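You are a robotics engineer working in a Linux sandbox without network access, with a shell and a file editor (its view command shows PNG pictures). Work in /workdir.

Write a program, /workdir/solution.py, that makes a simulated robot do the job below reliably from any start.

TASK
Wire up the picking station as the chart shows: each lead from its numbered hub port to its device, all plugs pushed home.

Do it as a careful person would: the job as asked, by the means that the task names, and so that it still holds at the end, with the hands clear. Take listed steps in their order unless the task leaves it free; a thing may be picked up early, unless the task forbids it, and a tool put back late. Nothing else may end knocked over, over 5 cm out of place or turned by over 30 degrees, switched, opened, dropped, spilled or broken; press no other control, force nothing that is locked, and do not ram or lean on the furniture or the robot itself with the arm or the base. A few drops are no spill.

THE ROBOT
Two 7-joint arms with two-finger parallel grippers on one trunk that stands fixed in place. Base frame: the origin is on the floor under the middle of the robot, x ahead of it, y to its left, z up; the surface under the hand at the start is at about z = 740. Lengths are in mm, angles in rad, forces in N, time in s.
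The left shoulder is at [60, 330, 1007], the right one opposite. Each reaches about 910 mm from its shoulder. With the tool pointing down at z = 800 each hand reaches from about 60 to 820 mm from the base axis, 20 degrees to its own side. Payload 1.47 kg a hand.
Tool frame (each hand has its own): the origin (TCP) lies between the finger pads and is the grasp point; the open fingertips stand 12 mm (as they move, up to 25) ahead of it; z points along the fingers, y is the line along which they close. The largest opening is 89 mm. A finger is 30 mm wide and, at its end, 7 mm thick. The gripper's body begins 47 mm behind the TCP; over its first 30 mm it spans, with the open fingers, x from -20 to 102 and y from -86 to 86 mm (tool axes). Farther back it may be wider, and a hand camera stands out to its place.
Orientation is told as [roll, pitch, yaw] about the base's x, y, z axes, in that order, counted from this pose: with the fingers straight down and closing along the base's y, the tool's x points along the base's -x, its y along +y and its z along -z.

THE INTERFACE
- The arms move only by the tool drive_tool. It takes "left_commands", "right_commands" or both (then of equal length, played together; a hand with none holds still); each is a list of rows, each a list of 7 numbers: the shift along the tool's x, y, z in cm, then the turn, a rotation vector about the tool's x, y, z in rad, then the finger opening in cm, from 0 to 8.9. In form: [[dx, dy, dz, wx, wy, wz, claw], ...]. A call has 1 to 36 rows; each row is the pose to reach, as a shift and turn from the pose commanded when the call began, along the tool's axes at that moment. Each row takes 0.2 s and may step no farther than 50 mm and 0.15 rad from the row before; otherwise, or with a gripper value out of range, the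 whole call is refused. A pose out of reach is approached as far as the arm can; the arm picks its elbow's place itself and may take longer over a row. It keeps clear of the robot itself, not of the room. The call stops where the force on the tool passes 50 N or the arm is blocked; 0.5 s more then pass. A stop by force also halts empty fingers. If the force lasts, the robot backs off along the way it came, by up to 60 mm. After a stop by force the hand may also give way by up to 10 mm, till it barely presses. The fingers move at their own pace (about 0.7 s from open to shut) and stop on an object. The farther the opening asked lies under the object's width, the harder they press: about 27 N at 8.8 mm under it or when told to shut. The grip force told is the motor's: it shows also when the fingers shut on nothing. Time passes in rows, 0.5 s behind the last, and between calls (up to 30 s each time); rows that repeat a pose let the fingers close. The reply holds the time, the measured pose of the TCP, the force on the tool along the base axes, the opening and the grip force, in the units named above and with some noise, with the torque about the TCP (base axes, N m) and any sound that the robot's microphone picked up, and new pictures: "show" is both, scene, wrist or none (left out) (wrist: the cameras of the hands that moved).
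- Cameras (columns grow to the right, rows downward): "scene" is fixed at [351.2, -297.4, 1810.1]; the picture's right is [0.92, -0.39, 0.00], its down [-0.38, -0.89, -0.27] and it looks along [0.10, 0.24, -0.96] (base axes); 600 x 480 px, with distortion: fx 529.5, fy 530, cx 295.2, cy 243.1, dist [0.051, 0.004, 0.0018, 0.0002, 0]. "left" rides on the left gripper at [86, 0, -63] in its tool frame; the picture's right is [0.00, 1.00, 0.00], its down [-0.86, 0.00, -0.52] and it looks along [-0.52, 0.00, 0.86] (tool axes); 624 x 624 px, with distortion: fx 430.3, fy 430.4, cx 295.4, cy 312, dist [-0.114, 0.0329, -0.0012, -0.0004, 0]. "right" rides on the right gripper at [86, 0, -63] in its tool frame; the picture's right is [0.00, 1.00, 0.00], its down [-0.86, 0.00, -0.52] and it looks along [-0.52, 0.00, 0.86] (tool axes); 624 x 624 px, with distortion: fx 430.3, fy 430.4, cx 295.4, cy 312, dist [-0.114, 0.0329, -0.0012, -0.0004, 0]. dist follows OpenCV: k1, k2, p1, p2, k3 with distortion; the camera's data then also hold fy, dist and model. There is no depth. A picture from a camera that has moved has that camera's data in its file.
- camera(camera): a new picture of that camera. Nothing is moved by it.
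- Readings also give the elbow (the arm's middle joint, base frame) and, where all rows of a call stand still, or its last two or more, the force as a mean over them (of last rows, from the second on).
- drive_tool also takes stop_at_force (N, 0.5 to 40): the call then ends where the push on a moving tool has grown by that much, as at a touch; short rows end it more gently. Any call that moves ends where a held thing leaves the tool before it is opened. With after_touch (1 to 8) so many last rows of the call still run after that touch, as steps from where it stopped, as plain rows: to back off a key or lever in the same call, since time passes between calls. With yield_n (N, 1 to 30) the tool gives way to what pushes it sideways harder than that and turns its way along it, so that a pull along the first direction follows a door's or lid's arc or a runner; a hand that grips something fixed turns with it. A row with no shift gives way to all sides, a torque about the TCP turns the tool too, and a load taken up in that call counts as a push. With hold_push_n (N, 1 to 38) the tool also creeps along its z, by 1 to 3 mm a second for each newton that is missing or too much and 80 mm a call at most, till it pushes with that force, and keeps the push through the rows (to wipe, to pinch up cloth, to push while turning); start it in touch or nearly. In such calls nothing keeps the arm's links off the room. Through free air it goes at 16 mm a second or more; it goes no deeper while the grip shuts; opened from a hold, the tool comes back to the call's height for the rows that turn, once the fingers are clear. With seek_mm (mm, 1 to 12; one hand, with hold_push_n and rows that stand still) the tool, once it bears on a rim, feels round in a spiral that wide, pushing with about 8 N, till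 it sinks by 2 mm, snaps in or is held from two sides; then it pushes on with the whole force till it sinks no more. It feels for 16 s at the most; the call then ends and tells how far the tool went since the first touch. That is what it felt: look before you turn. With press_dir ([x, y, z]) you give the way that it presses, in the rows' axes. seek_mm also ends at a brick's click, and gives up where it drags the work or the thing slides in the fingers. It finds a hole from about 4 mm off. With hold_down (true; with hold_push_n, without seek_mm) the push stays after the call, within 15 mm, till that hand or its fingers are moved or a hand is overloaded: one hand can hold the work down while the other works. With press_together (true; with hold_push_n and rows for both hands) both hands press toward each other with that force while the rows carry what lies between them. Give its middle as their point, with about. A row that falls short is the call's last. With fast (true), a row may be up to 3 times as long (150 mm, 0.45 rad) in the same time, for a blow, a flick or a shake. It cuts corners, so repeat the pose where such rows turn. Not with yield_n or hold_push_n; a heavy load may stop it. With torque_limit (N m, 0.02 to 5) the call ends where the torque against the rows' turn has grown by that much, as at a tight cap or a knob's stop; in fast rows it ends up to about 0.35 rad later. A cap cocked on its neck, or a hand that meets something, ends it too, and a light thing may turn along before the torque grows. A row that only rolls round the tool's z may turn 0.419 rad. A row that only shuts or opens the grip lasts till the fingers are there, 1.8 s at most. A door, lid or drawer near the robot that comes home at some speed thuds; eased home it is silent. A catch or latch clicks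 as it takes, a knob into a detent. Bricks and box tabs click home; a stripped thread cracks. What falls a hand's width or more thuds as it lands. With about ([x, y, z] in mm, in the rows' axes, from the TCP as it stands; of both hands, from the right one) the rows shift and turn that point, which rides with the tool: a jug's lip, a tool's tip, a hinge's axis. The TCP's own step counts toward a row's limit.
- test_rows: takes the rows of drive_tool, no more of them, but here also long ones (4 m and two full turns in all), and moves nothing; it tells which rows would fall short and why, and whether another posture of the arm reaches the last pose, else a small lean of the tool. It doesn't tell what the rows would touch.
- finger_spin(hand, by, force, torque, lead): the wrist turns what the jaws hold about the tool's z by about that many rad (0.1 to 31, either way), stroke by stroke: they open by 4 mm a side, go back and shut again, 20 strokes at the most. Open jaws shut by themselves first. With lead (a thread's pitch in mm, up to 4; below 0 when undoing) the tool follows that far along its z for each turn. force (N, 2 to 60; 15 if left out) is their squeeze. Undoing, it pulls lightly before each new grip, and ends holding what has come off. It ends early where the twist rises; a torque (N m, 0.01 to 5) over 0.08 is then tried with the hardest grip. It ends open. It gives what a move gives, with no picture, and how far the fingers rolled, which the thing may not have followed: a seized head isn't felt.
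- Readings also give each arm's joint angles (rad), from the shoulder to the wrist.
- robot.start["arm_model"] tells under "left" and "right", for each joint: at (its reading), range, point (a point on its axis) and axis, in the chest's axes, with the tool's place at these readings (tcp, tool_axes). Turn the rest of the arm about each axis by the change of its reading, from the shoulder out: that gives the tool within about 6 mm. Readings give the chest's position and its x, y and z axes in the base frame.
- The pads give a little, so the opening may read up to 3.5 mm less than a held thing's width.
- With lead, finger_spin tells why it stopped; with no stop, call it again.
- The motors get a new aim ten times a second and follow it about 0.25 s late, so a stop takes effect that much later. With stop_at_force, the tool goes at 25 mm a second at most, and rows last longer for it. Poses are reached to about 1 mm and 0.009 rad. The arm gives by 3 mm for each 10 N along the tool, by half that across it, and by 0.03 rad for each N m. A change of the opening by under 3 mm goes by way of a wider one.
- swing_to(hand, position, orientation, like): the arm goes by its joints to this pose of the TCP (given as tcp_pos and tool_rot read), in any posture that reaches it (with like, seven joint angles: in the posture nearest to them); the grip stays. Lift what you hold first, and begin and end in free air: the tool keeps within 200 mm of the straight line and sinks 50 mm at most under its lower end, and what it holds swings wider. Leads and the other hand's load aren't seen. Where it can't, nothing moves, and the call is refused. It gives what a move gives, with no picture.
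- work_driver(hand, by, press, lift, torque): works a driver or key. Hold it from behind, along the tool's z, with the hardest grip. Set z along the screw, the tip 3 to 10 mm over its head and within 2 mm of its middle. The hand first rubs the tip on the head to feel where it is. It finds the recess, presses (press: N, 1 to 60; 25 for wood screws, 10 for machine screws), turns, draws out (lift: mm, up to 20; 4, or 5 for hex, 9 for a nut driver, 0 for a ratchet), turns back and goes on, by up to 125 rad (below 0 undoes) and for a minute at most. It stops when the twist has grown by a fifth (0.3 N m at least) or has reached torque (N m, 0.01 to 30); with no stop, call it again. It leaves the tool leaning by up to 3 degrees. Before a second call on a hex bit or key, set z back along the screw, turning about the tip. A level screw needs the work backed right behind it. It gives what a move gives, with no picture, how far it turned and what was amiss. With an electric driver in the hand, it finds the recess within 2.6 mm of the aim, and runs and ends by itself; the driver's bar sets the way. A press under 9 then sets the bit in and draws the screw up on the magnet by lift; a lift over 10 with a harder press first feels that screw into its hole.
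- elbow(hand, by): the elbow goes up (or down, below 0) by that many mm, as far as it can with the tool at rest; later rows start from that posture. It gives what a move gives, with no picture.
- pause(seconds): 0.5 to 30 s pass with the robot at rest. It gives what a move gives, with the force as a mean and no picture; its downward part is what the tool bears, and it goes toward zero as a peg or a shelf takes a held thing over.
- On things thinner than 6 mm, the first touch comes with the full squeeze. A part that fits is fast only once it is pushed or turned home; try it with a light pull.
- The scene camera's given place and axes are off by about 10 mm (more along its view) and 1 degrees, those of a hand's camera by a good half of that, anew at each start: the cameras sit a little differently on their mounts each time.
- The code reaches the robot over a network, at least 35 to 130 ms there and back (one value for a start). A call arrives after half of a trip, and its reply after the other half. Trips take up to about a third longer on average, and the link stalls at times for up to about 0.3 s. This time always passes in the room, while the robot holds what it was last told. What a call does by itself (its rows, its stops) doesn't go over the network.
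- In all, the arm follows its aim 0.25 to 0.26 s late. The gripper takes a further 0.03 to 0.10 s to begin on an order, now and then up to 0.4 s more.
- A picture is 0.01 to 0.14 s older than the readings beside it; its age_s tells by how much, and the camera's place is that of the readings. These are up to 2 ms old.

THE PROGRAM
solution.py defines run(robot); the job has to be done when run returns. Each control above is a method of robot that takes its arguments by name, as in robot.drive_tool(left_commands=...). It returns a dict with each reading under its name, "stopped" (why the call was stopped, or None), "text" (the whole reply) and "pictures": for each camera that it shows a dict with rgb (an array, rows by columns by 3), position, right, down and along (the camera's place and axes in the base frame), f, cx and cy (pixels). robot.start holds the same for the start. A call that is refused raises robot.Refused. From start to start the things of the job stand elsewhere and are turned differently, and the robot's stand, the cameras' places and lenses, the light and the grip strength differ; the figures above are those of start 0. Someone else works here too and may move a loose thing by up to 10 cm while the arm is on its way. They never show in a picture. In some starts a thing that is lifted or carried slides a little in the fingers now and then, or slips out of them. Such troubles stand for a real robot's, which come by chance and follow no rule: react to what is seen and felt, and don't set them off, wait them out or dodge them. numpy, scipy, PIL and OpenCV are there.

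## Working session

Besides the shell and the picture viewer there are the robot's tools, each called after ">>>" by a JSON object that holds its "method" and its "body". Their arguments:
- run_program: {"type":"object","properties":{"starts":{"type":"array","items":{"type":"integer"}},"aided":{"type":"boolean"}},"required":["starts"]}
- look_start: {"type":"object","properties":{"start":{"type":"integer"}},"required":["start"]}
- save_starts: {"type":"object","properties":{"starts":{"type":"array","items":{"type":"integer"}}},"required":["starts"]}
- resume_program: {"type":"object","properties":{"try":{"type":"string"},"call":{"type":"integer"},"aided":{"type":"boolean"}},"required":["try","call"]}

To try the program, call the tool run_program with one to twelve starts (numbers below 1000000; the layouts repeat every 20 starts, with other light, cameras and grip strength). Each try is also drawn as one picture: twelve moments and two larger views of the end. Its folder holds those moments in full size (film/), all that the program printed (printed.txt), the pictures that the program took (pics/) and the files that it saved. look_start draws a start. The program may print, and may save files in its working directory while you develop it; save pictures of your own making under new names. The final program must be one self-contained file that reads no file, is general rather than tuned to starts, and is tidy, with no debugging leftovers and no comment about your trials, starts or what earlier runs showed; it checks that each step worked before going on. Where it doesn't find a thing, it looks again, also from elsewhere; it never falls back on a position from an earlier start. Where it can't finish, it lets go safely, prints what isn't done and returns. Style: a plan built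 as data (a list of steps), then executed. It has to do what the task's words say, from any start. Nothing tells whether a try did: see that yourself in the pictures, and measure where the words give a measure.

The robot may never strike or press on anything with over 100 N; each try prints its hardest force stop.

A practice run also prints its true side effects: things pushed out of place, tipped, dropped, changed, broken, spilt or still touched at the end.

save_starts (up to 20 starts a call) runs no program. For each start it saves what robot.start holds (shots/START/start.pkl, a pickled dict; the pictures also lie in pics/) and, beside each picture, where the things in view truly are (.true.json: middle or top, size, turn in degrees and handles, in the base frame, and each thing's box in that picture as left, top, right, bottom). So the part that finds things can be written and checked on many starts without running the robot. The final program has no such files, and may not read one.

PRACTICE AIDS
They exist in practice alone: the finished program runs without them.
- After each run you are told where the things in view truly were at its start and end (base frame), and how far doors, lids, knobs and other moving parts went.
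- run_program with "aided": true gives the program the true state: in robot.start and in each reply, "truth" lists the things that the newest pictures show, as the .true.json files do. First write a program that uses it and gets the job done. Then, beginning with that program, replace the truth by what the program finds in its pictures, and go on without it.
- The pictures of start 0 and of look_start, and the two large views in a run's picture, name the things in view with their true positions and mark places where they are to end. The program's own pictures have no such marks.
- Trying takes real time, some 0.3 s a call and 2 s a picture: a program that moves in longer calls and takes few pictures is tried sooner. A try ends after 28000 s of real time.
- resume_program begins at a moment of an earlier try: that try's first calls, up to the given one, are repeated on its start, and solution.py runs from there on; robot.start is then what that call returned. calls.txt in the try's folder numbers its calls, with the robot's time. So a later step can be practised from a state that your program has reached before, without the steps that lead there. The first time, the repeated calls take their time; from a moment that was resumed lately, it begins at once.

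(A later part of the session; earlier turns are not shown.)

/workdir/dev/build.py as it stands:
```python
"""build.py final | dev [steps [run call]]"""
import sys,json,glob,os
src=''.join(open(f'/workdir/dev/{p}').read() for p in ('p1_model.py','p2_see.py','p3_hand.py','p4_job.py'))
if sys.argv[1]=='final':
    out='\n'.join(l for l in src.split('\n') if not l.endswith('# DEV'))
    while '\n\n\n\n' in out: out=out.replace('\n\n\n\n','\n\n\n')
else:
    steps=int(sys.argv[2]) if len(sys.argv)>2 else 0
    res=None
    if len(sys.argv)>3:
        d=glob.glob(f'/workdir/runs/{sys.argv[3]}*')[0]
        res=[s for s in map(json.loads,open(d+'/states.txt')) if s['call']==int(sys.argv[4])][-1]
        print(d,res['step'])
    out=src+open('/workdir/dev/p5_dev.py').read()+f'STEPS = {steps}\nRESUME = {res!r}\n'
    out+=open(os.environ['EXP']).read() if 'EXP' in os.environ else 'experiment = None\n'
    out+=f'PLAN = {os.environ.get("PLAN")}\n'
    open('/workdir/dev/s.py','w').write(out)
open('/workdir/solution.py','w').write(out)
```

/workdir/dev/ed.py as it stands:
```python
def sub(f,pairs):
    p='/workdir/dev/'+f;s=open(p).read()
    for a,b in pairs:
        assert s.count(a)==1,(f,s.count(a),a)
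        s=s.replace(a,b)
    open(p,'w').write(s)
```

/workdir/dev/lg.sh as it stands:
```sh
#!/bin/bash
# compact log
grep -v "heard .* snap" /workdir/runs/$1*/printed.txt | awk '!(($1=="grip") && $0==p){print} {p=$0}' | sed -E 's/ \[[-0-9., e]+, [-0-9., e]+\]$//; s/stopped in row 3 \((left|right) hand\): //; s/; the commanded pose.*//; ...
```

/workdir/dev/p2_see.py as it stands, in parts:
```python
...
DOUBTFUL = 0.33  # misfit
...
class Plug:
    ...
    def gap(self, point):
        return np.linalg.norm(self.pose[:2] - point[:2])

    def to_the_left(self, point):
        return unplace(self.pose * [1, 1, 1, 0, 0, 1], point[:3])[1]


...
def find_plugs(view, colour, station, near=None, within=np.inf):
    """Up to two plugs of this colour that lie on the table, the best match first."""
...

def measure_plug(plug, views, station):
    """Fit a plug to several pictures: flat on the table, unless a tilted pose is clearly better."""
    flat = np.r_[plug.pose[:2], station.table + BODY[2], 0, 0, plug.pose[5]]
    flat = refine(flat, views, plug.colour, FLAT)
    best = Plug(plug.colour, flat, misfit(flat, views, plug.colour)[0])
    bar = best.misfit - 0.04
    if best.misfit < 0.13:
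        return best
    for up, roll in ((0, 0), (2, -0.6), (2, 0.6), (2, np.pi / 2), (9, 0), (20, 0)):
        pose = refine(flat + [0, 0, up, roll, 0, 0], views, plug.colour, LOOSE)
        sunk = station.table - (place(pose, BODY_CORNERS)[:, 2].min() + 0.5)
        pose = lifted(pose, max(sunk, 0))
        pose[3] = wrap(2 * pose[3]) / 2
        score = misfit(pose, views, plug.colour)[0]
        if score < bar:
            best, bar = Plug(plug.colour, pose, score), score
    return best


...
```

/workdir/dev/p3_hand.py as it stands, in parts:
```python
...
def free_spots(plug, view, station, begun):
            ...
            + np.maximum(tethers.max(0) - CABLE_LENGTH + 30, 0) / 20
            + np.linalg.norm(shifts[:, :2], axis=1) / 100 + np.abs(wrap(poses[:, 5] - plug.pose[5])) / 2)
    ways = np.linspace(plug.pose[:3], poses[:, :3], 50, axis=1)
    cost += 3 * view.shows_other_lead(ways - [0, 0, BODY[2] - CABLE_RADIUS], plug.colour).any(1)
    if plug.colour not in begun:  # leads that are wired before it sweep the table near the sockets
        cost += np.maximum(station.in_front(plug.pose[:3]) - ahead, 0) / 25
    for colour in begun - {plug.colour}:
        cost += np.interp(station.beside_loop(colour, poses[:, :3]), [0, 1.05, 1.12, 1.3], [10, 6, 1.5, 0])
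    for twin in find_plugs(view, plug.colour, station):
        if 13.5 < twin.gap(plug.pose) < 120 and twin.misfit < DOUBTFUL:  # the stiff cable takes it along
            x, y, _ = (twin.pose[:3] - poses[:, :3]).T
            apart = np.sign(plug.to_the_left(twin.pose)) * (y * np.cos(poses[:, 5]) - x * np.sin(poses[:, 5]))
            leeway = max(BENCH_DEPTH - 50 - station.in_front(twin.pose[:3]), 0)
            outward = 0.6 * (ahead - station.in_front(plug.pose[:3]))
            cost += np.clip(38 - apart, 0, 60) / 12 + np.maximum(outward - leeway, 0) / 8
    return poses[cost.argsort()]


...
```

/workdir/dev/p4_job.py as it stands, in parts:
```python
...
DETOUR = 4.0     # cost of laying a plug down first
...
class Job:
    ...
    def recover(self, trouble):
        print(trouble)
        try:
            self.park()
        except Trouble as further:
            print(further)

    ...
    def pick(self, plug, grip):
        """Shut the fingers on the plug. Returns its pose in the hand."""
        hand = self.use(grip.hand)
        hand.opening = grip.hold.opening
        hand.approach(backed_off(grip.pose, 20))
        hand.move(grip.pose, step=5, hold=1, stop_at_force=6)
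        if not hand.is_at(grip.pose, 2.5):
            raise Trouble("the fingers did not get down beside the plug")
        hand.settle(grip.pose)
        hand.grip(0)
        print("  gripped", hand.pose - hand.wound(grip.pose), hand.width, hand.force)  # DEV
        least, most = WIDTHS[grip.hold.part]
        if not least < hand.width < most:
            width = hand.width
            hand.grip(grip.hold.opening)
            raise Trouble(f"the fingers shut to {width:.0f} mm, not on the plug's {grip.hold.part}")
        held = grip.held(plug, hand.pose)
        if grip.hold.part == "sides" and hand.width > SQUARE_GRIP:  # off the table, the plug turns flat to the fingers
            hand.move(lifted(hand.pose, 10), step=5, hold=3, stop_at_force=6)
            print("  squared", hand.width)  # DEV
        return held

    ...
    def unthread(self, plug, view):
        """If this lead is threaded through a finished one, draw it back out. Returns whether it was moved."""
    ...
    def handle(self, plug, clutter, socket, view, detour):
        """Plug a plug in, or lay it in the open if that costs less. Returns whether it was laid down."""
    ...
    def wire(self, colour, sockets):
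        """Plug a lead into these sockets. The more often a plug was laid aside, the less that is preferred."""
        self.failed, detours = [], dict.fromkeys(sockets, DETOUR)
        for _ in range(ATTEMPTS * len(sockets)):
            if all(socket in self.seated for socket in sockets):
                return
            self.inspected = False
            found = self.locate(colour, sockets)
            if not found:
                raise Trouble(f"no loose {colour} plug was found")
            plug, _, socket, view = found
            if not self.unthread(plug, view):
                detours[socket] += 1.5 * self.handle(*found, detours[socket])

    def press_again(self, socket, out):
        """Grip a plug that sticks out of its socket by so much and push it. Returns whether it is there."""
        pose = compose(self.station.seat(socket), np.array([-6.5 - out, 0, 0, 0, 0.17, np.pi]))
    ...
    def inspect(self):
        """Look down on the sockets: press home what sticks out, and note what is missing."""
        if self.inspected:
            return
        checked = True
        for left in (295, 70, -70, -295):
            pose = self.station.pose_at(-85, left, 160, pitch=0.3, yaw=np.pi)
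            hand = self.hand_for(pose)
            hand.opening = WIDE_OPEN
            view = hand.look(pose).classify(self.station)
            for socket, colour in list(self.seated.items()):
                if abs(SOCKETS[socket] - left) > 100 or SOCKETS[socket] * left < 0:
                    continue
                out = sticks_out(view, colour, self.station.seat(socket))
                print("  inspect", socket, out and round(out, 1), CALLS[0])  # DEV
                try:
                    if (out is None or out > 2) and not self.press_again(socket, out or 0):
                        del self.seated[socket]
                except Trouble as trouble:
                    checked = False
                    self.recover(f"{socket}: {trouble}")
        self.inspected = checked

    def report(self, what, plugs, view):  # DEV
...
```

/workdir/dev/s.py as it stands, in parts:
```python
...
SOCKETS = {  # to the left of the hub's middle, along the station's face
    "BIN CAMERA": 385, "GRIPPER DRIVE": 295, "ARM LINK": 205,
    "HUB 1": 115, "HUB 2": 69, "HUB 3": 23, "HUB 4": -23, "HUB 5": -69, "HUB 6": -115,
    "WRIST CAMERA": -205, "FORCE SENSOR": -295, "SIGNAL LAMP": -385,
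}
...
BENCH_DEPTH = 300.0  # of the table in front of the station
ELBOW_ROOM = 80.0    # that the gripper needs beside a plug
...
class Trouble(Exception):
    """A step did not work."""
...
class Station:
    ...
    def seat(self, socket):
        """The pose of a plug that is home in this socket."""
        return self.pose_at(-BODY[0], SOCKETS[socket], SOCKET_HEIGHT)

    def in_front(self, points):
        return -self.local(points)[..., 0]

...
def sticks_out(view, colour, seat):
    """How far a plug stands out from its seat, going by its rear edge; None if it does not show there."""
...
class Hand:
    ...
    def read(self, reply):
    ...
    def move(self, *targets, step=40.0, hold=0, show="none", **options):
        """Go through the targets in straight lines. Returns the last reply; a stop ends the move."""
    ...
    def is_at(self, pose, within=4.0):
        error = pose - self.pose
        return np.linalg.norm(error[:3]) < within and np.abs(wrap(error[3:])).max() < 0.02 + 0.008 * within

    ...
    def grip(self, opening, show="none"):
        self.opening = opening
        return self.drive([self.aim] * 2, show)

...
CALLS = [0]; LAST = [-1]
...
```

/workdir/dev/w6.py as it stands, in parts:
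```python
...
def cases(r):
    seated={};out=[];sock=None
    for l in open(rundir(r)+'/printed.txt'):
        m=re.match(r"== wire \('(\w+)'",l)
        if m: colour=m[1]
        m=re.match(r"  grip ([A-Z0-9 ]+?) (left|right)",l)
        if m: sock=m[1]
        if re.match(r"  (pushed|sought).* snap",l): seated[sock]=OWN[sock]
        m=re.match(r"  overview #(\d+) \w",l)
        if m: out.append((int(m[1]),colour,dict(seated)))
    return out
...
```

View /workdir/v/a.png

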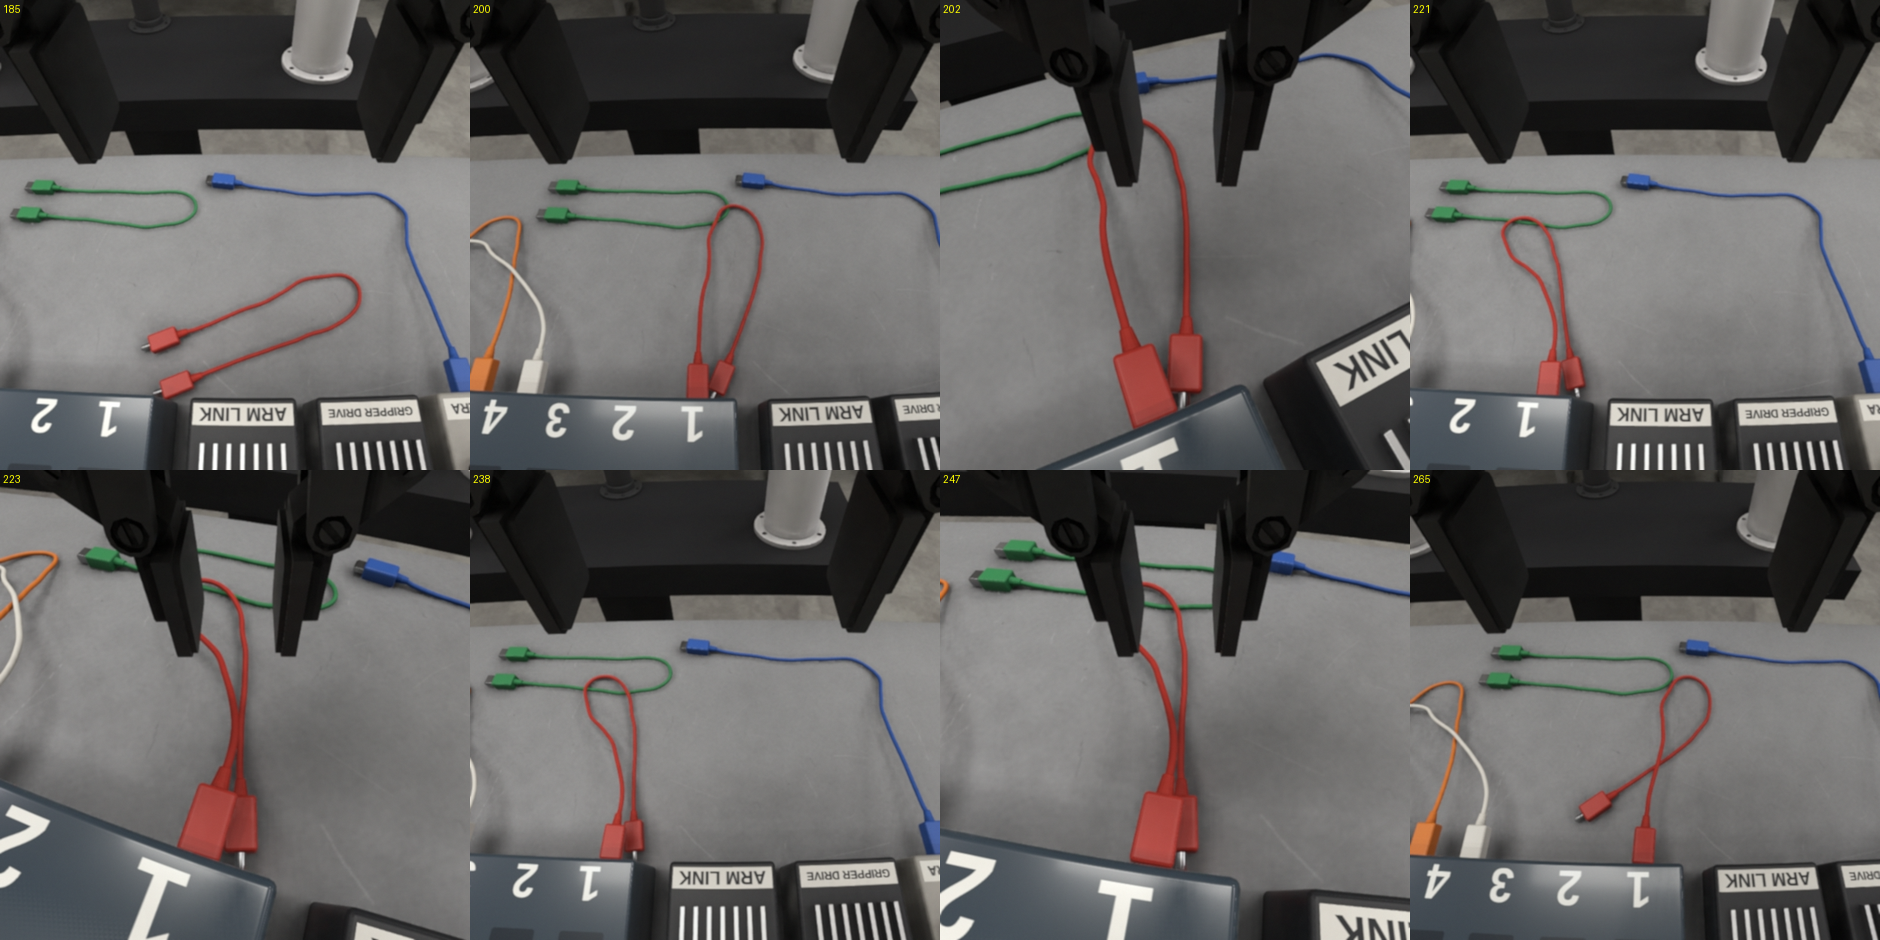

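```bash
cd /workdir/dev; for r in 019_start93 019_start99 019_start95 020_start100 020_start102 020_start103 020_start107 020_start108 020_start110; do echo "#### $r"; ./lg.sh $r 150 | grep -v "gripped\|inspect\|calibration\|overview\|close #\|followed\|room #\|^==\|swing\|station\|table" | grep -v "pushed.*snap" | grep -v "sides (-6.5, 0) 27.0 .* True"; done
```

```text
#### 019_start93
 grip SIGNAL LAMP right ends (4, -19.2) 50 [ 510.81 -183.89 768.06 0. 0.17 -2.84] 1.57 5.57 False
 grip SIGNAL LAMP right sides (-6.5, 0) 22 [ 468.49 -201.58 771.1 0.2 0.17 -1.24] 3.69 5.05 True
 grip HUB 6 right sides (-6.5, 0) 22 [ 429.86 -206.96 770.39 0. 0. -1.19] 8.81 10.22 True
 grip WRIST CAMERA right ends (4, 19.2) 50 [492.53 -26.44 768.36 0.08 0. -0.49] 1.73 5.73 False
 grip GRIPPER DRIVE left ends (4, -19.2) 50 [494.93 136.33 768.06 0. 0.17 3.13] 1.59 5.59 False
#### 019_start99
 grip SIGNAL LAMP right ends (4, 19.2) 50 [ 495.24 -278.69 768.17 0. 0.17 -2.71] 1.46 5.46 False
 grip ARM LINK right sides (-6.5, 0) 27.0 [ 353.01 -229.82 770.5 0. 0. 1.56] 0.92 0.92 False
 lay aside at [-202.03 -45.66 6.5 ] 4.702434419360709 0
 pushed [-8.17 -1.27 -0.83 -0. -0.01 -0. ] [-3.7 -0.2 0.1] None True
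 sought [ 3.33 0.43 2.17 -0.02 -0.12 0. ] [-10.2 -0.41 1.9 ] snap it sank and bears again, or is held from two sides
#### 019_start95
 grip HUB 4 right sides (-6.5, 0) 27.0 [ 422.93 -241.01 767.56 0. 0. -1.5 ] 0.99 0.99 False
 lay aside at [-231.74 -65.41 6.5 ] 1.6448587768725165 0
#### 020_start100
 grip GRIPPER DRIVE right ends (4, -19.2) 50 [594.38 120.69 768.44 0.08 0. -0.09] 2.31 6.31 False
 grip HUB 1 left boot (-31, 0) 12 [526.77 161.06 768.14 0. -0.17 1.32] 2.88 6.88 False
red lead: the fingers did not get down beside the plug
 grip ARM LINK left sides (-6.5, 0) 22 [437.43 -27.34 767.67 0. 0. 1.08] 2.14 3.88 True
#### 020_start102
 grip WRIST CAMERA right ends (4, 19.2) 50 [541.44 53.17 765.89 0. 0. -0.24] 1.71 5.71 False
 grip GRIPPER DRIVE left ends (4, -19.2) 50 [543.9 207.63 768.07 0. 0.17 -2.97] 1.67 5.67 False
red lead: the fingers did not get down beside the plug
#### 020_start103
 grip HUB 6 right boot (-31, 0) 12 [ 441.2 -210.25 769.53 0.35 -0.04 -1.93] 2.99 6.99 False
 lay aside at [-145.72 -184.13 6.5 ] 1.2148706419844604 0
 grip WRIST CAMERA left ends (4, 19.2) 50 [552.67 135.45 770.57 -0.08 0.17 2.7 ] 8.84 12.84 False
 grip HUB 2 left sides (-6.5, 0) 22 [360.21 257.25 769.98 -0.2 0. 1.34] 3.52 5.14 True
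 pushed [-7.9 -1.75 -2.16 -0. -0.01 -0.01] [-2.8 0.3 1. ] None True
 sought [ 2.4 0.05 -0.06 -0.01 -0.06 0. ] [-8.36 0.5 0.99] snap it sank and bears again, or is held from two sides
#### 020_start107
 grip SIGNAL LAMP right ends (4, 19.2) 50 [ 427. -294.11 768.03 0. 0.17 -2.91] 1.22 5.22 False
 pushed [-12.43 -0.01 -0.8 -0.01 -0. 0.01] [-1.8 2.2 2.7] None True
 sought [-0.13 0.89 0.7 0. -0.05 -0.01] [-7.65 1.99 3.24] snap it sank and bears again, or is held from two sides
 pushed [-7.53 -0.77 -2. 0. -0.01 -0.01] [-2.9 -0.9 0.9] None True
 sought [ 2.27 0.53 0.3 -0.01 -0.05 -0. ] [-9.1 0.31 1.9 ] snap it sank and bears again, or is held from two sides
 grip GRIPPER DRIVE left ends (4, -19.2) 50 [424.19 115.24 768.03 0. 0.17 2.84] 1.4 5.4 False
 pushed [-7.77 -1.69 -0.6 -0. -0.01 -0.01] [-2.3 0.8 -1. ] None True
 sought [ 1.83 0.51 0.7 0. -0.04 -0.01] [-8.31 0.69 0.93] snap it sank and bears again, or is held from two sides
#### 020_start108
 pushed [-7.58 -0.77 -1.4 0. -0.01 -0. ] [-1.4 0.5 -1.5] None True
 sought [ 2.32 1.13 0.4 0.01 -0.05 0. ] [-8.59 -0.11 1.77] snap it sank and bears again, or is held from two sides
 grip GRIPPER DRIVE left ends (4, -19.2) 50 [487.94 138.64 768.02 0. 0.17 3.12] 1.56 5.56 False
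 grip ARM LINK right boot (-31, 0) 12 [ 349.41 -147.23 766.04 0. 0. 2.16] 1.81 5.81 False
green lead: the fingers did not get down beside the plug
 grip ARM LINK right boot (-31, 0) 12 [ 336.41 -154.6 766.04 0. 0. -1.32] 2.26 6.26 False
 lay aside at [-179.91 -23.75 6.5 ] 4.966684436992413 0
 give way [-4.1 -1.8 2.9]
green lead: the fingers did not get down beside the plug
#### 020_start110
 grip SIGNAL LAMP right boot (-31, 0) 12 [ 526.3 -210.6 766.23 0. 0. -0.99] 2.28 6.28 False
 lay aside at [-125.03 -135.83 6.5 ] 2.154596368869608 0
 grip WRIST CAMERA left ends (4, 19.2) 50 [523.92 26.49 766.03 0. 0. 0.09] 1.51 5.51 False
 grip GRIPPER DRIVE right boot (-31, 0) 12 [545.16 147.24 766.23 0. 0. -0.41] 4.04 8.04 False
 lay aside at [-90.91 74.81 6.5 ] 5.875669205301305 0
 grip GRIPPER DRIVE left boot (-31, 0) 12 [541.69 114.95 766.23 0. 0. 0.31] 27.93 33.43 False
 lay aside at [-93.4 144.21 6.5 ] 0.30816128416499516 0
red lead: the left hand did not get to [471.6 134.9 792.2 -0. 0. 0.3]: the force on the tool changed by as much as was asked
 grip GRIPPER DRIVE right boot (-31, 0) 12 [538.23 119.14 766.23 0. 0. 0.13] 8.76 14.87 False
 lay aside at [-85.68 153.08 6.5 ] 0.13164727518116584 0
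```

```bash
cd /workdir/dev; python3 tr.py 020_start108 230 236 | cut -c1-260; python3 tr.py 020_start108 264 283 | cut -c1-260; python3 tr.py 019_start86 174 190 | cut -c1-260;  python3 tr.py 019_start86 250 256 | cut -c1-260; cat exp1.py
```

```text
230 r 4 581.5 [417.8, -152.1, 854.6] [-0.001, 0.0, 2.175] F [0.2, 1.0, 0.5] T [-0.01, 0.0, -0.01] w 26.4 el [89.9, -314.5, 1301.8] {'show': 'wrist'} 
231 r 2 583.5 [349.2, -145.9, 875.2] [-0.003, 0.003, 2.159] F [0.8, 0.5, -1.5] T [0.02, -0.03, 0.02] w 11.5 el [19.0, -327.8, 1303.2] {} 
232 r 4 584.9 [348.5, -147.4, 785.8] [0.002, 0.0, 2.157] F [1.2, 0.0, 0.2] T [0.0, -0.01, 0.0] w 11.5 el [89.1, -305.0, 1300.8] {} 
233 r 5 586.4 [351.1, -146.8, 773.0] [0.002, 0.0, 2.157] F [-0.7, -0.7, 1.1] T [0.0, -0.02, 0.03] w 11.5 el [105.9, -300.1, 1299.9] {'stop_at_force': 6} stopped in row 5 (right hand): the force on the tool changed
234 r 3 590.3 [350.4, -147.5, 854.6] [0.002, 0.0, 2.157] F [-0.4, -0.2, 0.2] T [-0.01, -0.02, 0.0] w 11.5 el [31.5, -324.4, 1303.4] {'stop_at_force': 4} 
235 r 11 593.1 [381.2, -508.6, 1078.6] [-0.005, 0.004, 3.14] F [0.4, -0.3, 0.4] T [-0.03, -0.01, -0.02] w 11.5 el [-23.8, -371.8, 1291.0] {} 
236 r 10 596.5 [474.9, -174.8, 999.7] [0.003, -0.003, -3.14] F [0.0, 0.7, 0.1] T [0.01, 0.0, -0.01] w 88.5 el [80.5, -321.7, 1301.0] {'show': 'wrist'} 
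264 r 5 668.2 [503.8, 103.8, 805.5] [0.003, 0.003, 3.138] F [-0.4, -0.2, 0.2] T [-0.01, -0.03, 0.03] w 17.3 el [238.5, -189.9, 1198.1] {'stop_at_force': 6} 
265 r 2 669.2 [503.8, 103.9, 805.8] [0.003, 0.005, 3.138] F [0.2, 0.0, -0.8] T [-0.01, -0.01, 0.02] w 17.3 el [238.5, -189.9, 1198.1] {} 
266 r 2 670.2 [505.0, 104.3, 806.3] [-0.005, 0.002, -3.135] F [-0.2, -0.3, 0.3] T [0.01, -0.01, -0.03] w 17.3 el [240.5, -193.6, 1196.8] {} 
267 r 21 675.0 [525.6, 105.2, 805.9] [0.007, -0.01, -3.136] F [-14.2, -3.8, 6.3] T [-0.09, 0.11, -0.06] w 17.3 el [253.1, -186.6, 1184.4] {'stop_at_force': 18.0} 
268 r 2 676.6 [525.6, 105.1, 806.0] [0.007, -0.01, -3.136] F [-0.6, -0.3, -0.4] T [0.03, 0.0, 0.04] w 26.5 el [253.1, -186.6, 1184.4] {} 
269 r 2 678.5 [530.1, 104.1, 828.9] [0.005, -0.002, -3.138] F [-4.1, -1.8, 2.9] T [-0.12, 0.01, -0.09] w 27.1 el [247.4, -190.3, 1188.6] {'stop_at_force': 4} stopped in row 2 (right hand): the force on the tool changed
270 r 6 680.4 [521.7, 98.4, 826.6] [0.005, -0.002, -3.136] F [0.8, 0.0, -0.4] T [0.0, -0.01, -0.01] w 26.6 el [244.4, -194.2, 1198.8] {'stop_at_force': 4} 
271 r 1 682.1 [521.1, 99.1, 854.7] [0.003, -0.002, -3.136] F [-0.4, 0.3, 0.5] T [-0.01, -0.04, -0.02] w 26.6 el [237.3, -197.2, 1207.9] {'stop_at_force': 4} 
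272 r 8 684.3 [474.3, -131.9, 1000.2] [0.0, 0.001, 3.14] F [0.3, -0.1, 0.1] T [0.0, 0.02, 0.02] w 88.1 el [92.9, -311.1, 1301.1] {'show': 'wrist'} 
273 r 10 687.3 [282.8, -231.3, 853.1] [-0.002, 0.002, 2.044] F [-0.8, -0.3, 0.5] T [0.03, -0.01, -0.01] w 26.9 el [-83.7, -344.7, 1266.6] {'show': 'wrist'} 
274 r 4 688.8 [301.6, -150.2, 855.9] [0.002, -0.004, 2.045] F [-0.4, 0.4, 0.5] T [0.0, -0.01, 0.0] w 26.9 el [-24.6, -331.0, 1293.2] {'show': 'wrist'} 
275 r 4 690.5 [384.9, -181.3, 855.8] [-0.004, 0.003, 2.047] F [0.8, -0.3, -0.3] T [-0.01, -0.01, 0.02] w 26.9 el [45.7, -314.1, 1306.8] {'show': 'wrist'} 
276 r 10 694.2 [473.8, -48.2, 1049.9] [0.003, -0.005, -3.138] F [0.3, -0.5, 0.3] T [-0.02, 0.0, -0.01] w 87.7 el [124.4, -292.4, 1296.0] {'show': 'wrist'} 
277 r 9 697.0 [324.2, -191.6, 874.1] [0.0, -0.005, 2.087] F [-0.7, -0.7, -0.5] T [0.01, -0.02, 0.01] w 27.3 el [-37.6, -326.8, 1288.6] {} 
278 r 4 698.6 [323.4, -192.4, 787.8] [0.002, -0.005, 2.089] F [0.1, -0.2, 0.4] T [-0.02, 0.0, 0.0] w 27.3 el [45.3, -309.2, 1301.6] {} 
279 r 2 699.6 [324.7, -192.0, 787.8] [0.004, 0.003, 2.081] F [-0.5, -0.8, -0.9] T [-0.01, 0.01, 0.02] w 27.3 el [49.2, -309.5, 1304.9] {} 
280 r 6 701.3 [327.1, -191.5, 776.6] [-0.007, 0.003, 2.079] F [0.2, -0.1, 3.7] T [0.03, -0.03, -0.01] w 27.5 el [63.5, -308.4, 1304.5] {'stop_at_force': 6} stopped in row 5 (right hand): the force on the tool changed
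281 r 2 705.1 [324.6, -192.1, 854.5] [-0.005, 0.003, 2.081] F [0.0, -0.6, 0.1] T [0.0, 0.02, 0.0] w 27.3 el [-20.4, -324.1, 1294.0] {'stop_at_force': 4} 
282 r 10 707.7 [384.0, -509.4, 1078.9] [-0.004, -0.002, -3.14] F [-0.8, -0.3, -0.7] T [0.03, 0.05, -0.05] w 27.3 el [-11.5, -355.2, 1294.7] {} 
283 r 10 711.0 [472.5, -200.3, 998.0] [0.007, -0.004, -3.142] F [-0.1, 0.3, 0.0] T [0.01, 0.02, -0.01] w 87.6 el [73.1, -324.7, 1302.1] {'show': 'wrist'} 
174 l 2 416.7 [272.6, 86.9, 872.4] [-0.005, -0.004, 1.101] F [-0.3, 0.4, 0.2] T [-0.01, 0.02, 0.01] w 11.6 el [-51.3, 299.7, 1283.0] {} 
175 l 4 418.1 [272.3, 87.2, 786.2] [0.005, 0.003, 1.1] F [-1.3, -1.2, 1.2] T [0.04, 0.0, 0.02] w 11.6 el [49.0, 287.5, 1300.3] {} 
176 l 2 419.1 [276.3, 89.0, 786.1] [0.004, 0.004, 1.101] F [0.3, -0.1, 0.0] T [0.03, 0.03, -0.02] w 11.6 el [46.0, 287.4, 1301.2] {} 
177 l 2 420.1 [275.5, 89.0, 787.0] [-0.005, 0.002, 1.1] F [0.3, 0.5, 0.4] T [-0.03, 0.01, -0.01] w 11.6 el [44.5, 282.1, 1303.1] {} 
178 l 6 421.9 [277.0, 89.3, 768.6] [-0.005, 0.002, 1.101] F [-0.7, -1.0, -0.7] T [0.01, 0.01, -0.02] w 11.6 el [79.4, 288.4, 1299.8] {'stop_at_force': 6} 
179 l 3 426.0 [275.9, 90.9, 855.2] [-0.004, -0.007, 1.099] F [0.6, 0.2, 0.2] T [0.01, -0.03, 0.01] w 11.6 el [-34.9, 297.9, 1287.1] {'stop_at_force': 4} 
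180 l 16 430.0 [379.9, 507.3, 1082.5] [0.0, -0.003, -3.14] F [-0.1, -0.1, 0.3] T [0.01, 0.02, -0.04] w 11.6 el [27.8, 267.6, 1298.3] {} 
181 l 13 433.4 [426.5, 62.1, 998.4] [0.0, 0.0, 3.138] F [0.2, 0.0, 0.0] T [-0.01, 0.03, -0.02] w 87.7 el [36.5, 230.8, 1288.1] {'show': 'wrist'} 
182 l 17 437.9 [206.4, 77.8, 853.3] [0.005, -0.005, 1.07] F [0.3, 0.3, -0.2] T [-0.01, -0.02, 0.01] w 27.2 el [-79.1, 328.8, 1269.4] {'show': 'wrist'} 
183 l 4 439.4 [285.2, 108.0, 859.0] [0.002, -0.005, 1.072] F [0.4, -0.5, -0.2] T [0.03, 0.0, -0.04] w 27.2 el [-37.7, 300.8, 1286.0] {'show': 'wrist'} 
184 l 4 440.9 [304.2, 27.2, 854.0] [-0.002, 0.002, 1.08] F [-0.9, 1.0, -0.1] T [0.01, 0.0, -0.01] w 27.2 el [48.1, 284.4, 1299.8] {'show': 'wrist'} 
185 l 22 447.0 [279.0, 80.5, 868.5] [0.0, -0.004, -2.417] F [1.3, 0.5, -0.6] T [-0.03, 0.04, 0.01] w 12.3 el [-96.5, 229.5, 1239.4] {} 
186 l 3 448.2 [273.1, 88.2, 874.9] [0.005, 0.0, -2.047] F [0.1, 0.0, 0.4] T [-0.01, 0.0, 0.0] w 12.3 el [-119.1, 221.7, 1220.1] {} 
187 l 4 449.6 [274.4, 90.0, 783.8] [0.003, 0.0, -2.049] F [-0.8, 0.6, 0.0] T [-0.01, -0.03, 0.03] w 12.3 el [-72.6, 189.8, 1233.0] {} 
188 l 2 450.6 [274.6, 87.7, 787.3] [-0.004, -0.002, -2.041] F [-1.0, -0.2, -0.1] T [0.0, -0.01, 0.0] w 12.3 el [-70.4, 193.1, 1234.9] {} 
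189 l 2 451.6 [274.5, 86.5, 786.2] [-0.004, -0.002, -2.041] F [0.5, 0.7, 0.0] T [-0.01, -0.01, 0.03] w 12.3 el [-72.2, 189.6, 1236.6] {} 
190 l 6 453.4 [275.3, 86.3, 768.5] [0.003, 0.0, -2.042] F [-0.6, 0.7, 1.0] T [0.02, -0.01, -0.03] w 12.3 el [-58.5, 180.6, 1234.7] {'stop_at_force': 6} 
250 l 2 592.2 [372.0, 174.2, 873.6] [-0.005, 0.004, 1.686] F [-0.3, 1.0, -0.4] T [0.0, -0.01, 0.02] w 22.1 el [24.8, 319.8, 1302.0] {} 
251 l 4 593.6 [375.1, 171.0, 788.7] [0.003, 0.0, 1.686] F [0.1, 0.5, -0.3] T [-0.05, 0.0, -0.02] w 22.1 el [102.3, 304.7, 1300.7] {} 
252 l 2 594.6 [374.4, 173.1, 790.4] [0.0, -0.007, 1.677] F [-0.4, 0.6, -0.2] T [0.02, 0.02, 0.0] w 22.1 el [97.6, 309.9, 1303.9] {} 
253 l 6 596.5 [373.9, 172.0, 772.9] [0.004, 0.0, 1.684] F [-0.3, 0.2, 0.8] T [0.02, 0.01, 0.01] w 22.1 el [117.0, 304.5, 1297.1] {'stop_at_force': 6} 
254 l 3 600.4 [375.7, 171.2, 854.5] [0.004, 0.0, 1.684] F [1.3, -0.1, 0.5] T [-0.03, -0.02, 0.01] w 22.1 el [41.9, 317.1, 1302.5] {'stop_at_force': 4} 
255 l 12 603.4 [380.9, 510.2, 1082.7] [-0.002, -0.002, 3.14] F [0.4, -0.6, -0.1] T [0.0, 0.0, 0.01] w 22.1 el [4.0, 308.8, 1297.9] {} 
256 l 10 606.0 [425.0, 166.6, 995.4] [0.0, 0.005, 3.142] F [0.5, 0.7, 0.5] T [0.01, -0.01, 0.01] w 87.6 el [20.7, 298.5, 1300.4] {'show': 'wrist'} 

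def experiment(job):
    st = job.station
    def inner(colour, left):
        view = job.overview(left)
        plugs = find_plugs(view, colour, st); job.report("overview", plugs, view)
        return job.examine(min(plugs, key=lambda p: st.in_front(p.pose[:3])))[0]
    def slide(colour, left, force, by):
        plug = inner(colour, left)
        pose = np.r_[plug.pose[:2] - 6 * st.inward[:2], st.table + 13 + FINGER_TIP, 0, 0, st.heading]
        hand = job.hand_for(pose)
        if not hand.reaches(pose): print("not reach", hand.middle_yaw(pose))
        hand.opening = 0
        hand.approach(lifted(pose, 15))
        r = hand.move(lifted(pose, -4), step=1.5, hold=2, stop_at_force=force)
        print("touch", hand.pose - hand.wound(pose), hand.force, r["stopped"])
        r = hand.move(hand.pose + np.r_[-by * st.inward, 0, 0, 0], step=4, hold=1, hold_push_n=force, show="wrist")
        print("slid", hand.pose - hand.wound(pose), hand.force, r["stopped"])
        hand.move(lifted(hand.pose, 90))
        hand.opening = PLUG_OPENING
        inner(colour, left)
    def ends(colour, left, aside, lean, by):
        plug = inner(colour, left)
        sign = np.sign(unplace(plug.pose, plug.pose[:3] - st.inward)[1])
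        pose = compose(unrolled(plug.pose), np.array([4, sign * aside, 0, 0, 0, -sign * np.pi / 2]))
        pose[3:5] = 0, -lean
        depth = (5.7 - 15 * np.sin(lean)) / np.cos(lean)
        pose = backed_off(pose, FINGER_TIP - depth)
        hand = job.hand_for(pose)
        print("ends", pose, hand.reaches(pose), st.clearance(place(pose, gripper_shell(50))))
        hand.opening = 50
        hand.approach(backed_off(pose, 20))
        hand.move(pose, step=5, hold=1, stop_at_force=6); hand.settle(pose)
        hand.view()
        hand.grip(0, "wrist")
        print("gripped", hand.pose - hand.wound(pose), hand.width, hand.force)
        r = hand.move(pose + np.r_[-by * st.inward + [0, 0, 1], 0, 0, 0], step=5, hold=1, stop_at_force=6, show="wrist")
        print("slid", hand.pose - hand.wound(pose), hand.width, hand.force, r["stopped"])
        hand.grip(50)
        job.withdraw()
        inner(colour, left)
    for f, a in ((slide, ("orange", 0, 4, 20)), (ends, ("red", 200, 19.6, 0, 25)), (ends, ("orange", 0, 16.5, 0.32, 15)), (ends, ("red", 200, 19.4, 0.17, 25)), (slide, ("red", 200, 3, 20))):
        try: print("##", f.__name__, a); f(*a)
        except Trouble as t: job.recover(t)
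```

```bash
cd /workdir/dev; mkdir -p old17; cp p*.py old17/; python3 - <<'E'
from ed import sub
sub('p4_job.py',[("""            for socket, colour in list(self.seated.items()):
                if abs(SOCKETS[socket] - left) > 100 or SOCKETS[socket] * left < 0:
                    continue
                out = sticks_out(view, colour, self.station.seat(socket))
                print("  inspect", socket, out and round(out, 1), CALLS[0])  # DEV
                try:
                    if (out is None or out > 2) and not self.press_again(socket, out or 0):
                        del self.seated[socket]
                except Trouble as trouble:
                    checked = False
                    self.recover(f"{socket}: {trouble}")
        self.inspected = checked
""","""            outs = {socket: sticks_out(view, colour, self.station.seat(socket)) for socket, colour in self.seated.items()
                    if abs(SOCKETS[socket] - left) < 100 and SOCKETS[socket] * left > 0}
            flush = min([out for out in outs.values() if out is not None] + [1.2])
            print("  inspect", outs, CALLS[0])  # DEV
            for socket, out in outs.items():
                if out is not None and out < flush + 0.9:
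                    continue
                checked = False
                try:
                    if not self.press_again(socket, out or 0):
                        del self.seated[socket]
                except Trouble as trouble:
                    self.recover(f"{socket}: {trouble}")
        self.inspected = checked
"""),
("""        hand.move(grip.pose, step=5, hold=1, stop_at_force=6)
        if not hand.is_at(grip.pose, 2.5):
            raise Trouble("the fingers did not get down beside the plug")
""","""        stopped = hand.move(grip.pose, step=5, hold=1, stop_at_force=6)["stopped"]
        if not stopped and not hand.is_at(grip.pose, 2.5):
            hand.move(grip.pose, hold=1, stop_at_force=4)
        if not hand.is_at(grip.pose, 2.5):
            raise Trouble("the fingers did not get down beside the plug")
""")])
E
python3 build.py dev 0 020_start110 335
```

```text
/workdir/runs/020_start110 ['inspect', []]
```

>>> {"method": "resume_program", "body": {"try": "020_start110", "call": 335}}

```text
start 110: the program ran to its end; ended at 884 s after 20 calls; force stops 0; side effects: none; picture: runs/021_start110/film.png
truly, at the start (base frame, mm): blue lead middle [396.0, 282.0, 742.0]; blue plug middle [341.0, 175.0, 746.0], turned 163.0 degrees; blue plug middle [383.0, 162.0, 746.0], turned 163.0 degrees; red lead middle [515.0, 245.0, 742.0]; red plug middle [540.0, 127.0, 746.0], turned -158.0 degrees; red plug middle [580.0, 144.0, 746.0], turned -158.0 degrees; green lead middle [377.0, 55.0, 742.0]; green plug middle [347.0, -64.0, 746.0], turned 176.0 degrees; green plug middle [391.0, -67.0, 746.0], turned 176.0 degrees; orange lead middle [533.0, -97.0, 742.0]; orange plug middle [499.0, 19.0, 746.0], turned 6.0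 degrees; orange plug middle [543.0, 23.0, 746.0], turned 6.0 degrees; white lead middle [376.0, -369.0, 742.0]; white plug middle [359.0, -247.0, 746.0], turned -2.0 degrees; white plug middle [403.0, -249.0, 746.0], turned -2.0 degrees; yellow lead middle [546.0, -303.0, 742.0]
truly, at the end (base frame, mm): blue lead middle [500.0, 227.0, 771.0]; blue plug middle [580.0, 69.0, 785.0], turned -90.0 degrees; blue plug middle [580.0, 385.0, 785.0], turned -89.0 degrees; red lead middle [500.0, 208.0, 765.0]; red plug middle [581.0, 115.0, 785.0], turned -90.0 degrees; red plug middle [580.0, 295.0, 785.0], turned -90.0 degrees; green lead middle [471.0, 115.0, 764.0]; green plug middle [582.0, 23.0, 785.0], turned -90.0 degrees; green plug middle [582.0, 205.0, 785.0], turned -90.0 degrees; orange lead middle [468.0, -138.0, 761.0]; orange plug middle [580.0, -69.0, 785.0], turned -90.0 degrees; orange plug middle [581.0, -205.0, 785.0], turned -90.0 degrees; white lead middle [486.0, -158.0, 769.0]; white plug middle [583.0, -23.0, 785.0], turned -90.0 degrees; white plug middle [583.0, -295.0, 785.0], turned -90.0 degrees; yellow lead middle [488.0, -248.0, 763.0]
== inspect () call 335 t 836.5
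  inspect {'BIN CAMERA': np.float64(0.0), 'GRIPPER DRIVE': np.float64(0.0), 'ARM LINK': np.float64(-0.25)} 336
  inspect {'HUB 1': np.float64(1.0), 'HUB 2': np.float64(-0.5), 'HUB 3': np.float64(-1.0)} 337
  pressed again HUB 1 True [ 2.06 -0.01  0.37 -0.01 -0.01 -0.  ] [-0.5 -0.8 -0.1]
  inspect {'HUB 6': np.float64(0.0), 'HUB 5': np.float64(0.25), 'HUB 4': np.float64(0.25)} 347
  inspect {'SIGNAL LAMP': np.float64(-0.5), 'FORCE SENSOR': np.float64(-0.75), 'WRIST CAMERA': np.float64(-0.5)} 348
== inspect () call 348 t 864.5
  inspect {'BIN CAMERA': np.float64(0.0), 'GRIPPER DRIVE': np.float64(0.0), 'ARM LINK': np.float64(-0.5)} 350
  inspect {'HUB 1': np.float64(-1.0), 'HUB 2': np.float64(-0.75), 'HUB 3': np.float64(-0.75)} 351
  inspect {'HUB 6': np.float64(-0.25), 'HUB 5': np.float64(0.0), 'HUB 4': np.float64(0.0)} 353
  inspect {'SIGNAL LAMP': np.float64(0.0), 'FORCE SENSOR': np.float64(0.0), 'WRIST CAMERA': np.float64(-0.25)} 354
== inspect () call 354 t 881.6
== inspect () call 354 t 881.6
== park () call 354 t 881.6
== end () call 355 t 883.8
```

```bash
cd /workdir/dev; python3 - <<'E'
from ed import sub
sub('p3_hand.py',[("""    for twin in find_plugs(view, plug.colour, station):
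        if 13.5 < twin.gap(plug.pose) < 120 and twin.misfit < DOUBTFUL:  # the stiff cable takes it along
            x, y, _ = (twin.pose[:3] - poses[:, :3]).T
            apart = np.sign(plug.to_the_left(twin.pose)) * (y * np.cos(poses[:, 5]) - x * np.sin(poses[:, 5]))
            leeway = max(BENCH_DEPTH - 50 - station.in_front(twin.pose[:3]), 0)
            outward = 0.6 * (ahead - station.in_front(plug.pose[:3]))
            cost += np.clip(38 - apart, 0, 60) / 12 + np.maximum(outward - leeway, 0) / 8
""","""    for twin in twins_beside(plug, view, station):
        x, y, _ = (twin.pose[:3] - poses[:, :3]).T
        apart = np.sign(plug.to_the_left(twin.pose)) * (y * np.cos(poses[:, 5]) - x * np.sin(poses[:, 5]))
        before = station.in_front(twin.pose[:3])
        after = before + 0.6 * (ahead - station.in_front(plug.pose[:3]))
        cost += np.clip(38 - apart, 0, 60) / 12
        cost += np.abs(after - np.clip(after, ELBOW_ROOM, max(BENCH_DEPTH - 50, before))) / 8
""")])
sub('p2_see.py',[("""def measure_plug(plug, views, station):
""","""def twins_beside(plug, view, station):
    \"\"\"The lead's other plug, if it lies so near that the stiff cable takes it along with this one.\"\"\"
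    return [twin for twin in find_plugs(view, plug.colour, station)
            if 13.5 < twin.gap(plug.pose) < 120 and twin.misfit < DOUBTFUL]


def measure_plug(plug, views, station):
""")])
sub('p4_job.py',[("""            if not self.unthread(plug, view):
                detours[socket] += 1.5 * self.handle(*found, detours[socket])
""","""            if not self.unthread(plug, view):
                twins = twins_beside(plug, view, self.station)  # one that lies against the station is drawn away first
                cramped = any(self.station.in_front(twin.pose[:3]) < ELBOW_ROOM / 2 for twin in twins)
                detours[socket] += 1.5 * self.handle(*found, detours[socket] - cramped * DETOUR)
""")])
E
python3 build.py dev 1 020_start110 184
```

```text
/workdir/runs/020_start110 ['wire', ['red', ['HUB 1', 'GRIPPER DRIVE']]]
```

>>> {"method": "resume_program", "body": {"try": "020_start110", "call": 184}}

```text
start 110: the program ran to its end; ended at 591 s after 59 calls; force stops 0; side effects: none; picture: runs/022_start110/film.png
truly, at the start (base frame, mm): blue lead middle [396.0, 282.0, 742.0]; blue plug middle [341.0, 175.0, 746.0], turned 163.0 degrees; blue plug middle [383.0, 162.0, 746.0], turned 163.0 degrees; red lead middle [515.0, 245.0, 742.0]; red plug middle [540.0, 127.0, 746.0], turned -158.0 degrees; red plug middle [580.0, 144.0, 746.0], turned -158.0 degrees; green lead middle [377.0, 55.0, 742.0]; green plug middle [347.0, -64.0, 746.0], turned 176.0 degrees; green plug middle [391.0, -67.0, 746.0], turned 176.0 degrees; orange lead middle [533.0, -97.0, 742.0]; orange plug middle [499.0, 19.0, 746.0], turned 6.0 degrees; orange plug middle [543.0, 23.0, 746.0], turned 6.0 degrees; white lead middle [376.0,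 -369.0, 742.0]; white plug middle [359.0, -247.0, 746.0], turned -2.0 degrees; white plug middle [403.0, -249.0, 746.0], turned -2.0 degrees; yellow lead middle [546.0, -303.0, 742.0]
truly, at the end (base frame, mm): blue lead middle [409.0, 342.0, 752.0]; blue plug middle [341.0, 177.0, 746.0], turned 171.0 degrees; blue plug middle [580.0, 385.0, 784.0], turned -90.0 degrees; red lead middle [471.0, 206.0, 763.0]; red plug middle [581.0, 115.0, 785.0], turned -90.0 degrees; red plug middle [581.0, 295.0, 785.0], turned -90.0 degrees; green lead middle [377.0, 55.0, 742.0]; green plug middle [347.0, -64.0, 746.0], turned 176.0 degrees; green plug middle [391.0, -67.0, 746.0], turned 176.0 degrees; orange lead middle [468.0, -138.0, 761.0]; orange plug middle [580.0, -69.0, 785.0], turned -90.0 degrees; orange plug middle [581.0, -205.0, 785.0], turned -90.0 degrees; white lead middle [486.0, -158.0, 769.0]; white plug middle [583.0, -23.0, 785.0], turned -90.0 degrees; white plug middle [583.0, -295.0, 785.0], turned -90.0 degrees; yellow lead middle [488.0, -248.0, 763.0]
== wire ('red', ('HUB 1', 'GRIPPER DRIVE')) call 184 t 465.5
  overview #185 re[-13.7, 143.8, 6.5]r0.00p0.00h-67m0.13 re[-54.6, 127.1, 6.5]r0.00p0.00h-70m0.15
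  close #188 re[-54.4, 127.7, 6.5]r0.00p0.00h-68m0.12 re[-13.6, 144.2, 6.5]r0.00p0.00h-67m0.21
  followed 188 {} 11.3
  grip HUB 1 left ends (4, -19.2) 50 [523.85 117.06 766.03   0.     0.     0.38] 1.36 1.36 False
  gripped [-0.75  0.64 -0.03  0.    0.    0.01] 27.9 [-0.13 -0.03  0.19]
  overview #197 re[-14.0, 144.0, 6.5]r0.00p0.00h-67m0.13 re[-77.7, 124.9, 6.5]r0.00p0.00h-70m0.14
  close #200 re[-77.8, 125.6, 6.5]r0.00p0.00h-69m0.14 re[-13.9, 144.3, 6.5]r0.00p0.00h-67m0.15
  followed 200 {} 9.8
  grip GRIPPER DRIVE left ends (4, -19.2) 50 [557.69 130.33 769.48   0.     0.32  -2.74] 2.16 6.16 False
  gripped [-0.39  0.17  0.62  0.    0.    0.  ] 27.8 [ 0.09 -0.07  1.28]
  overview #211 re[-79.0, 140.1, 6.5]r0.00p0.00h-74m0.14 re[-118.4, 125.8, 6.5]r0.00p0.00h-81m0.20
  close #214 re[-79.1, 140.3, 6.5]r0.00p0.00h-72m0.13 re[-118.3, 126.1, 6.5]r0.00p0.00h-79m0.13
  followed 214 {} 11.4
  grip GRIPPER DRIVE left sides (-6.5, 0) 27.0 [513.51 146.72 767.73   0.     0.     1.88] 1.38 2.87 True
  gripped [-0.51 -0.22  0.07 -0.    0.    0.  ] 16.9 [0.  0.1 0.2]
   heard 224 snap
  pushed [-1.19  0.22 -0.6  -0.   -0.01 -0.  ] [-0.3  0.5 -0.9] snap True
  overview #227 re[-120.0, 131.0, 6.5]r0.00p0.00h-69m0.18
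  close #230 re[-119.9, 131.4, 6.5]r0.00p0.00h-67m0.12
  followed 230 {} 8.2
  grip HUB 1 left sides (-6.5, 0) 27.0 [472.19 137.83 767.73   0.     0.     1.97] 1.26 2.89 True
  gripped [ 0.01  0.27  1.07  0.    0.   -0.  ] 16.7 [-0.27  0.23  1.48]
   heard 241 snap
  pushed [-0.54 -0.08 -0.2  -0.   -0.01 -0.  ] [-3.2  1.6  1.8] snap True
== end () call 243 t 591.1
seated {'SIGNAL LAMP': 'yellow', 'HUB 6': 'yellow', 'FORCE SENSOR': 'white', 'WRIST CAMERA': 'orange', 'HUB 5': 'orange', 'HUB 4': 'white', 'BIN CAMERA': 'blue', 'GRIPPER DRIVE': 'red', 'HUB 1': 'red'}
```

```bash
cd /workdir/dev; python3 build.py dev
cat > res.py <<'E'
"""res.py RUNPREFIX : short overview of oddities per run"""
import sys,glob,re,os
for d in sorted(glob.glob(f'/workdir/runs/{sys.argv[1]}*')):
    L=open(d+'/printed.txt').read().split('\n')
    print('####',os.path.basename(d),[l for l in L if l.startswith('== end')])
    for l in L:
        s=l.strip()
        if not s or re.match(r'(==|overview|close|room|followed|gripped|calibration|station|table|swing|inspect|squared)',s): continue
        if re.match(r'heard \d+ snap$',s) or (s.startswith('pushed') and 'snap' in s) or (s.startswith('grip') and s.endswith('True') and float(s.split()[-3])<4): continue
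        s=re.sub(r' +',' ',s); s=re.sub(r'stopped in row \d+ \(\w+ hand\): ','',s); s=re.sub(r'; the commanded pose.*','',s)
        print('  ',s[:170])
E
ls /workdir/runs/020_start110
```

```text
calls.txt
film
film.png
pics
printed.txt
solution.py
states.txt
trace.txt
```

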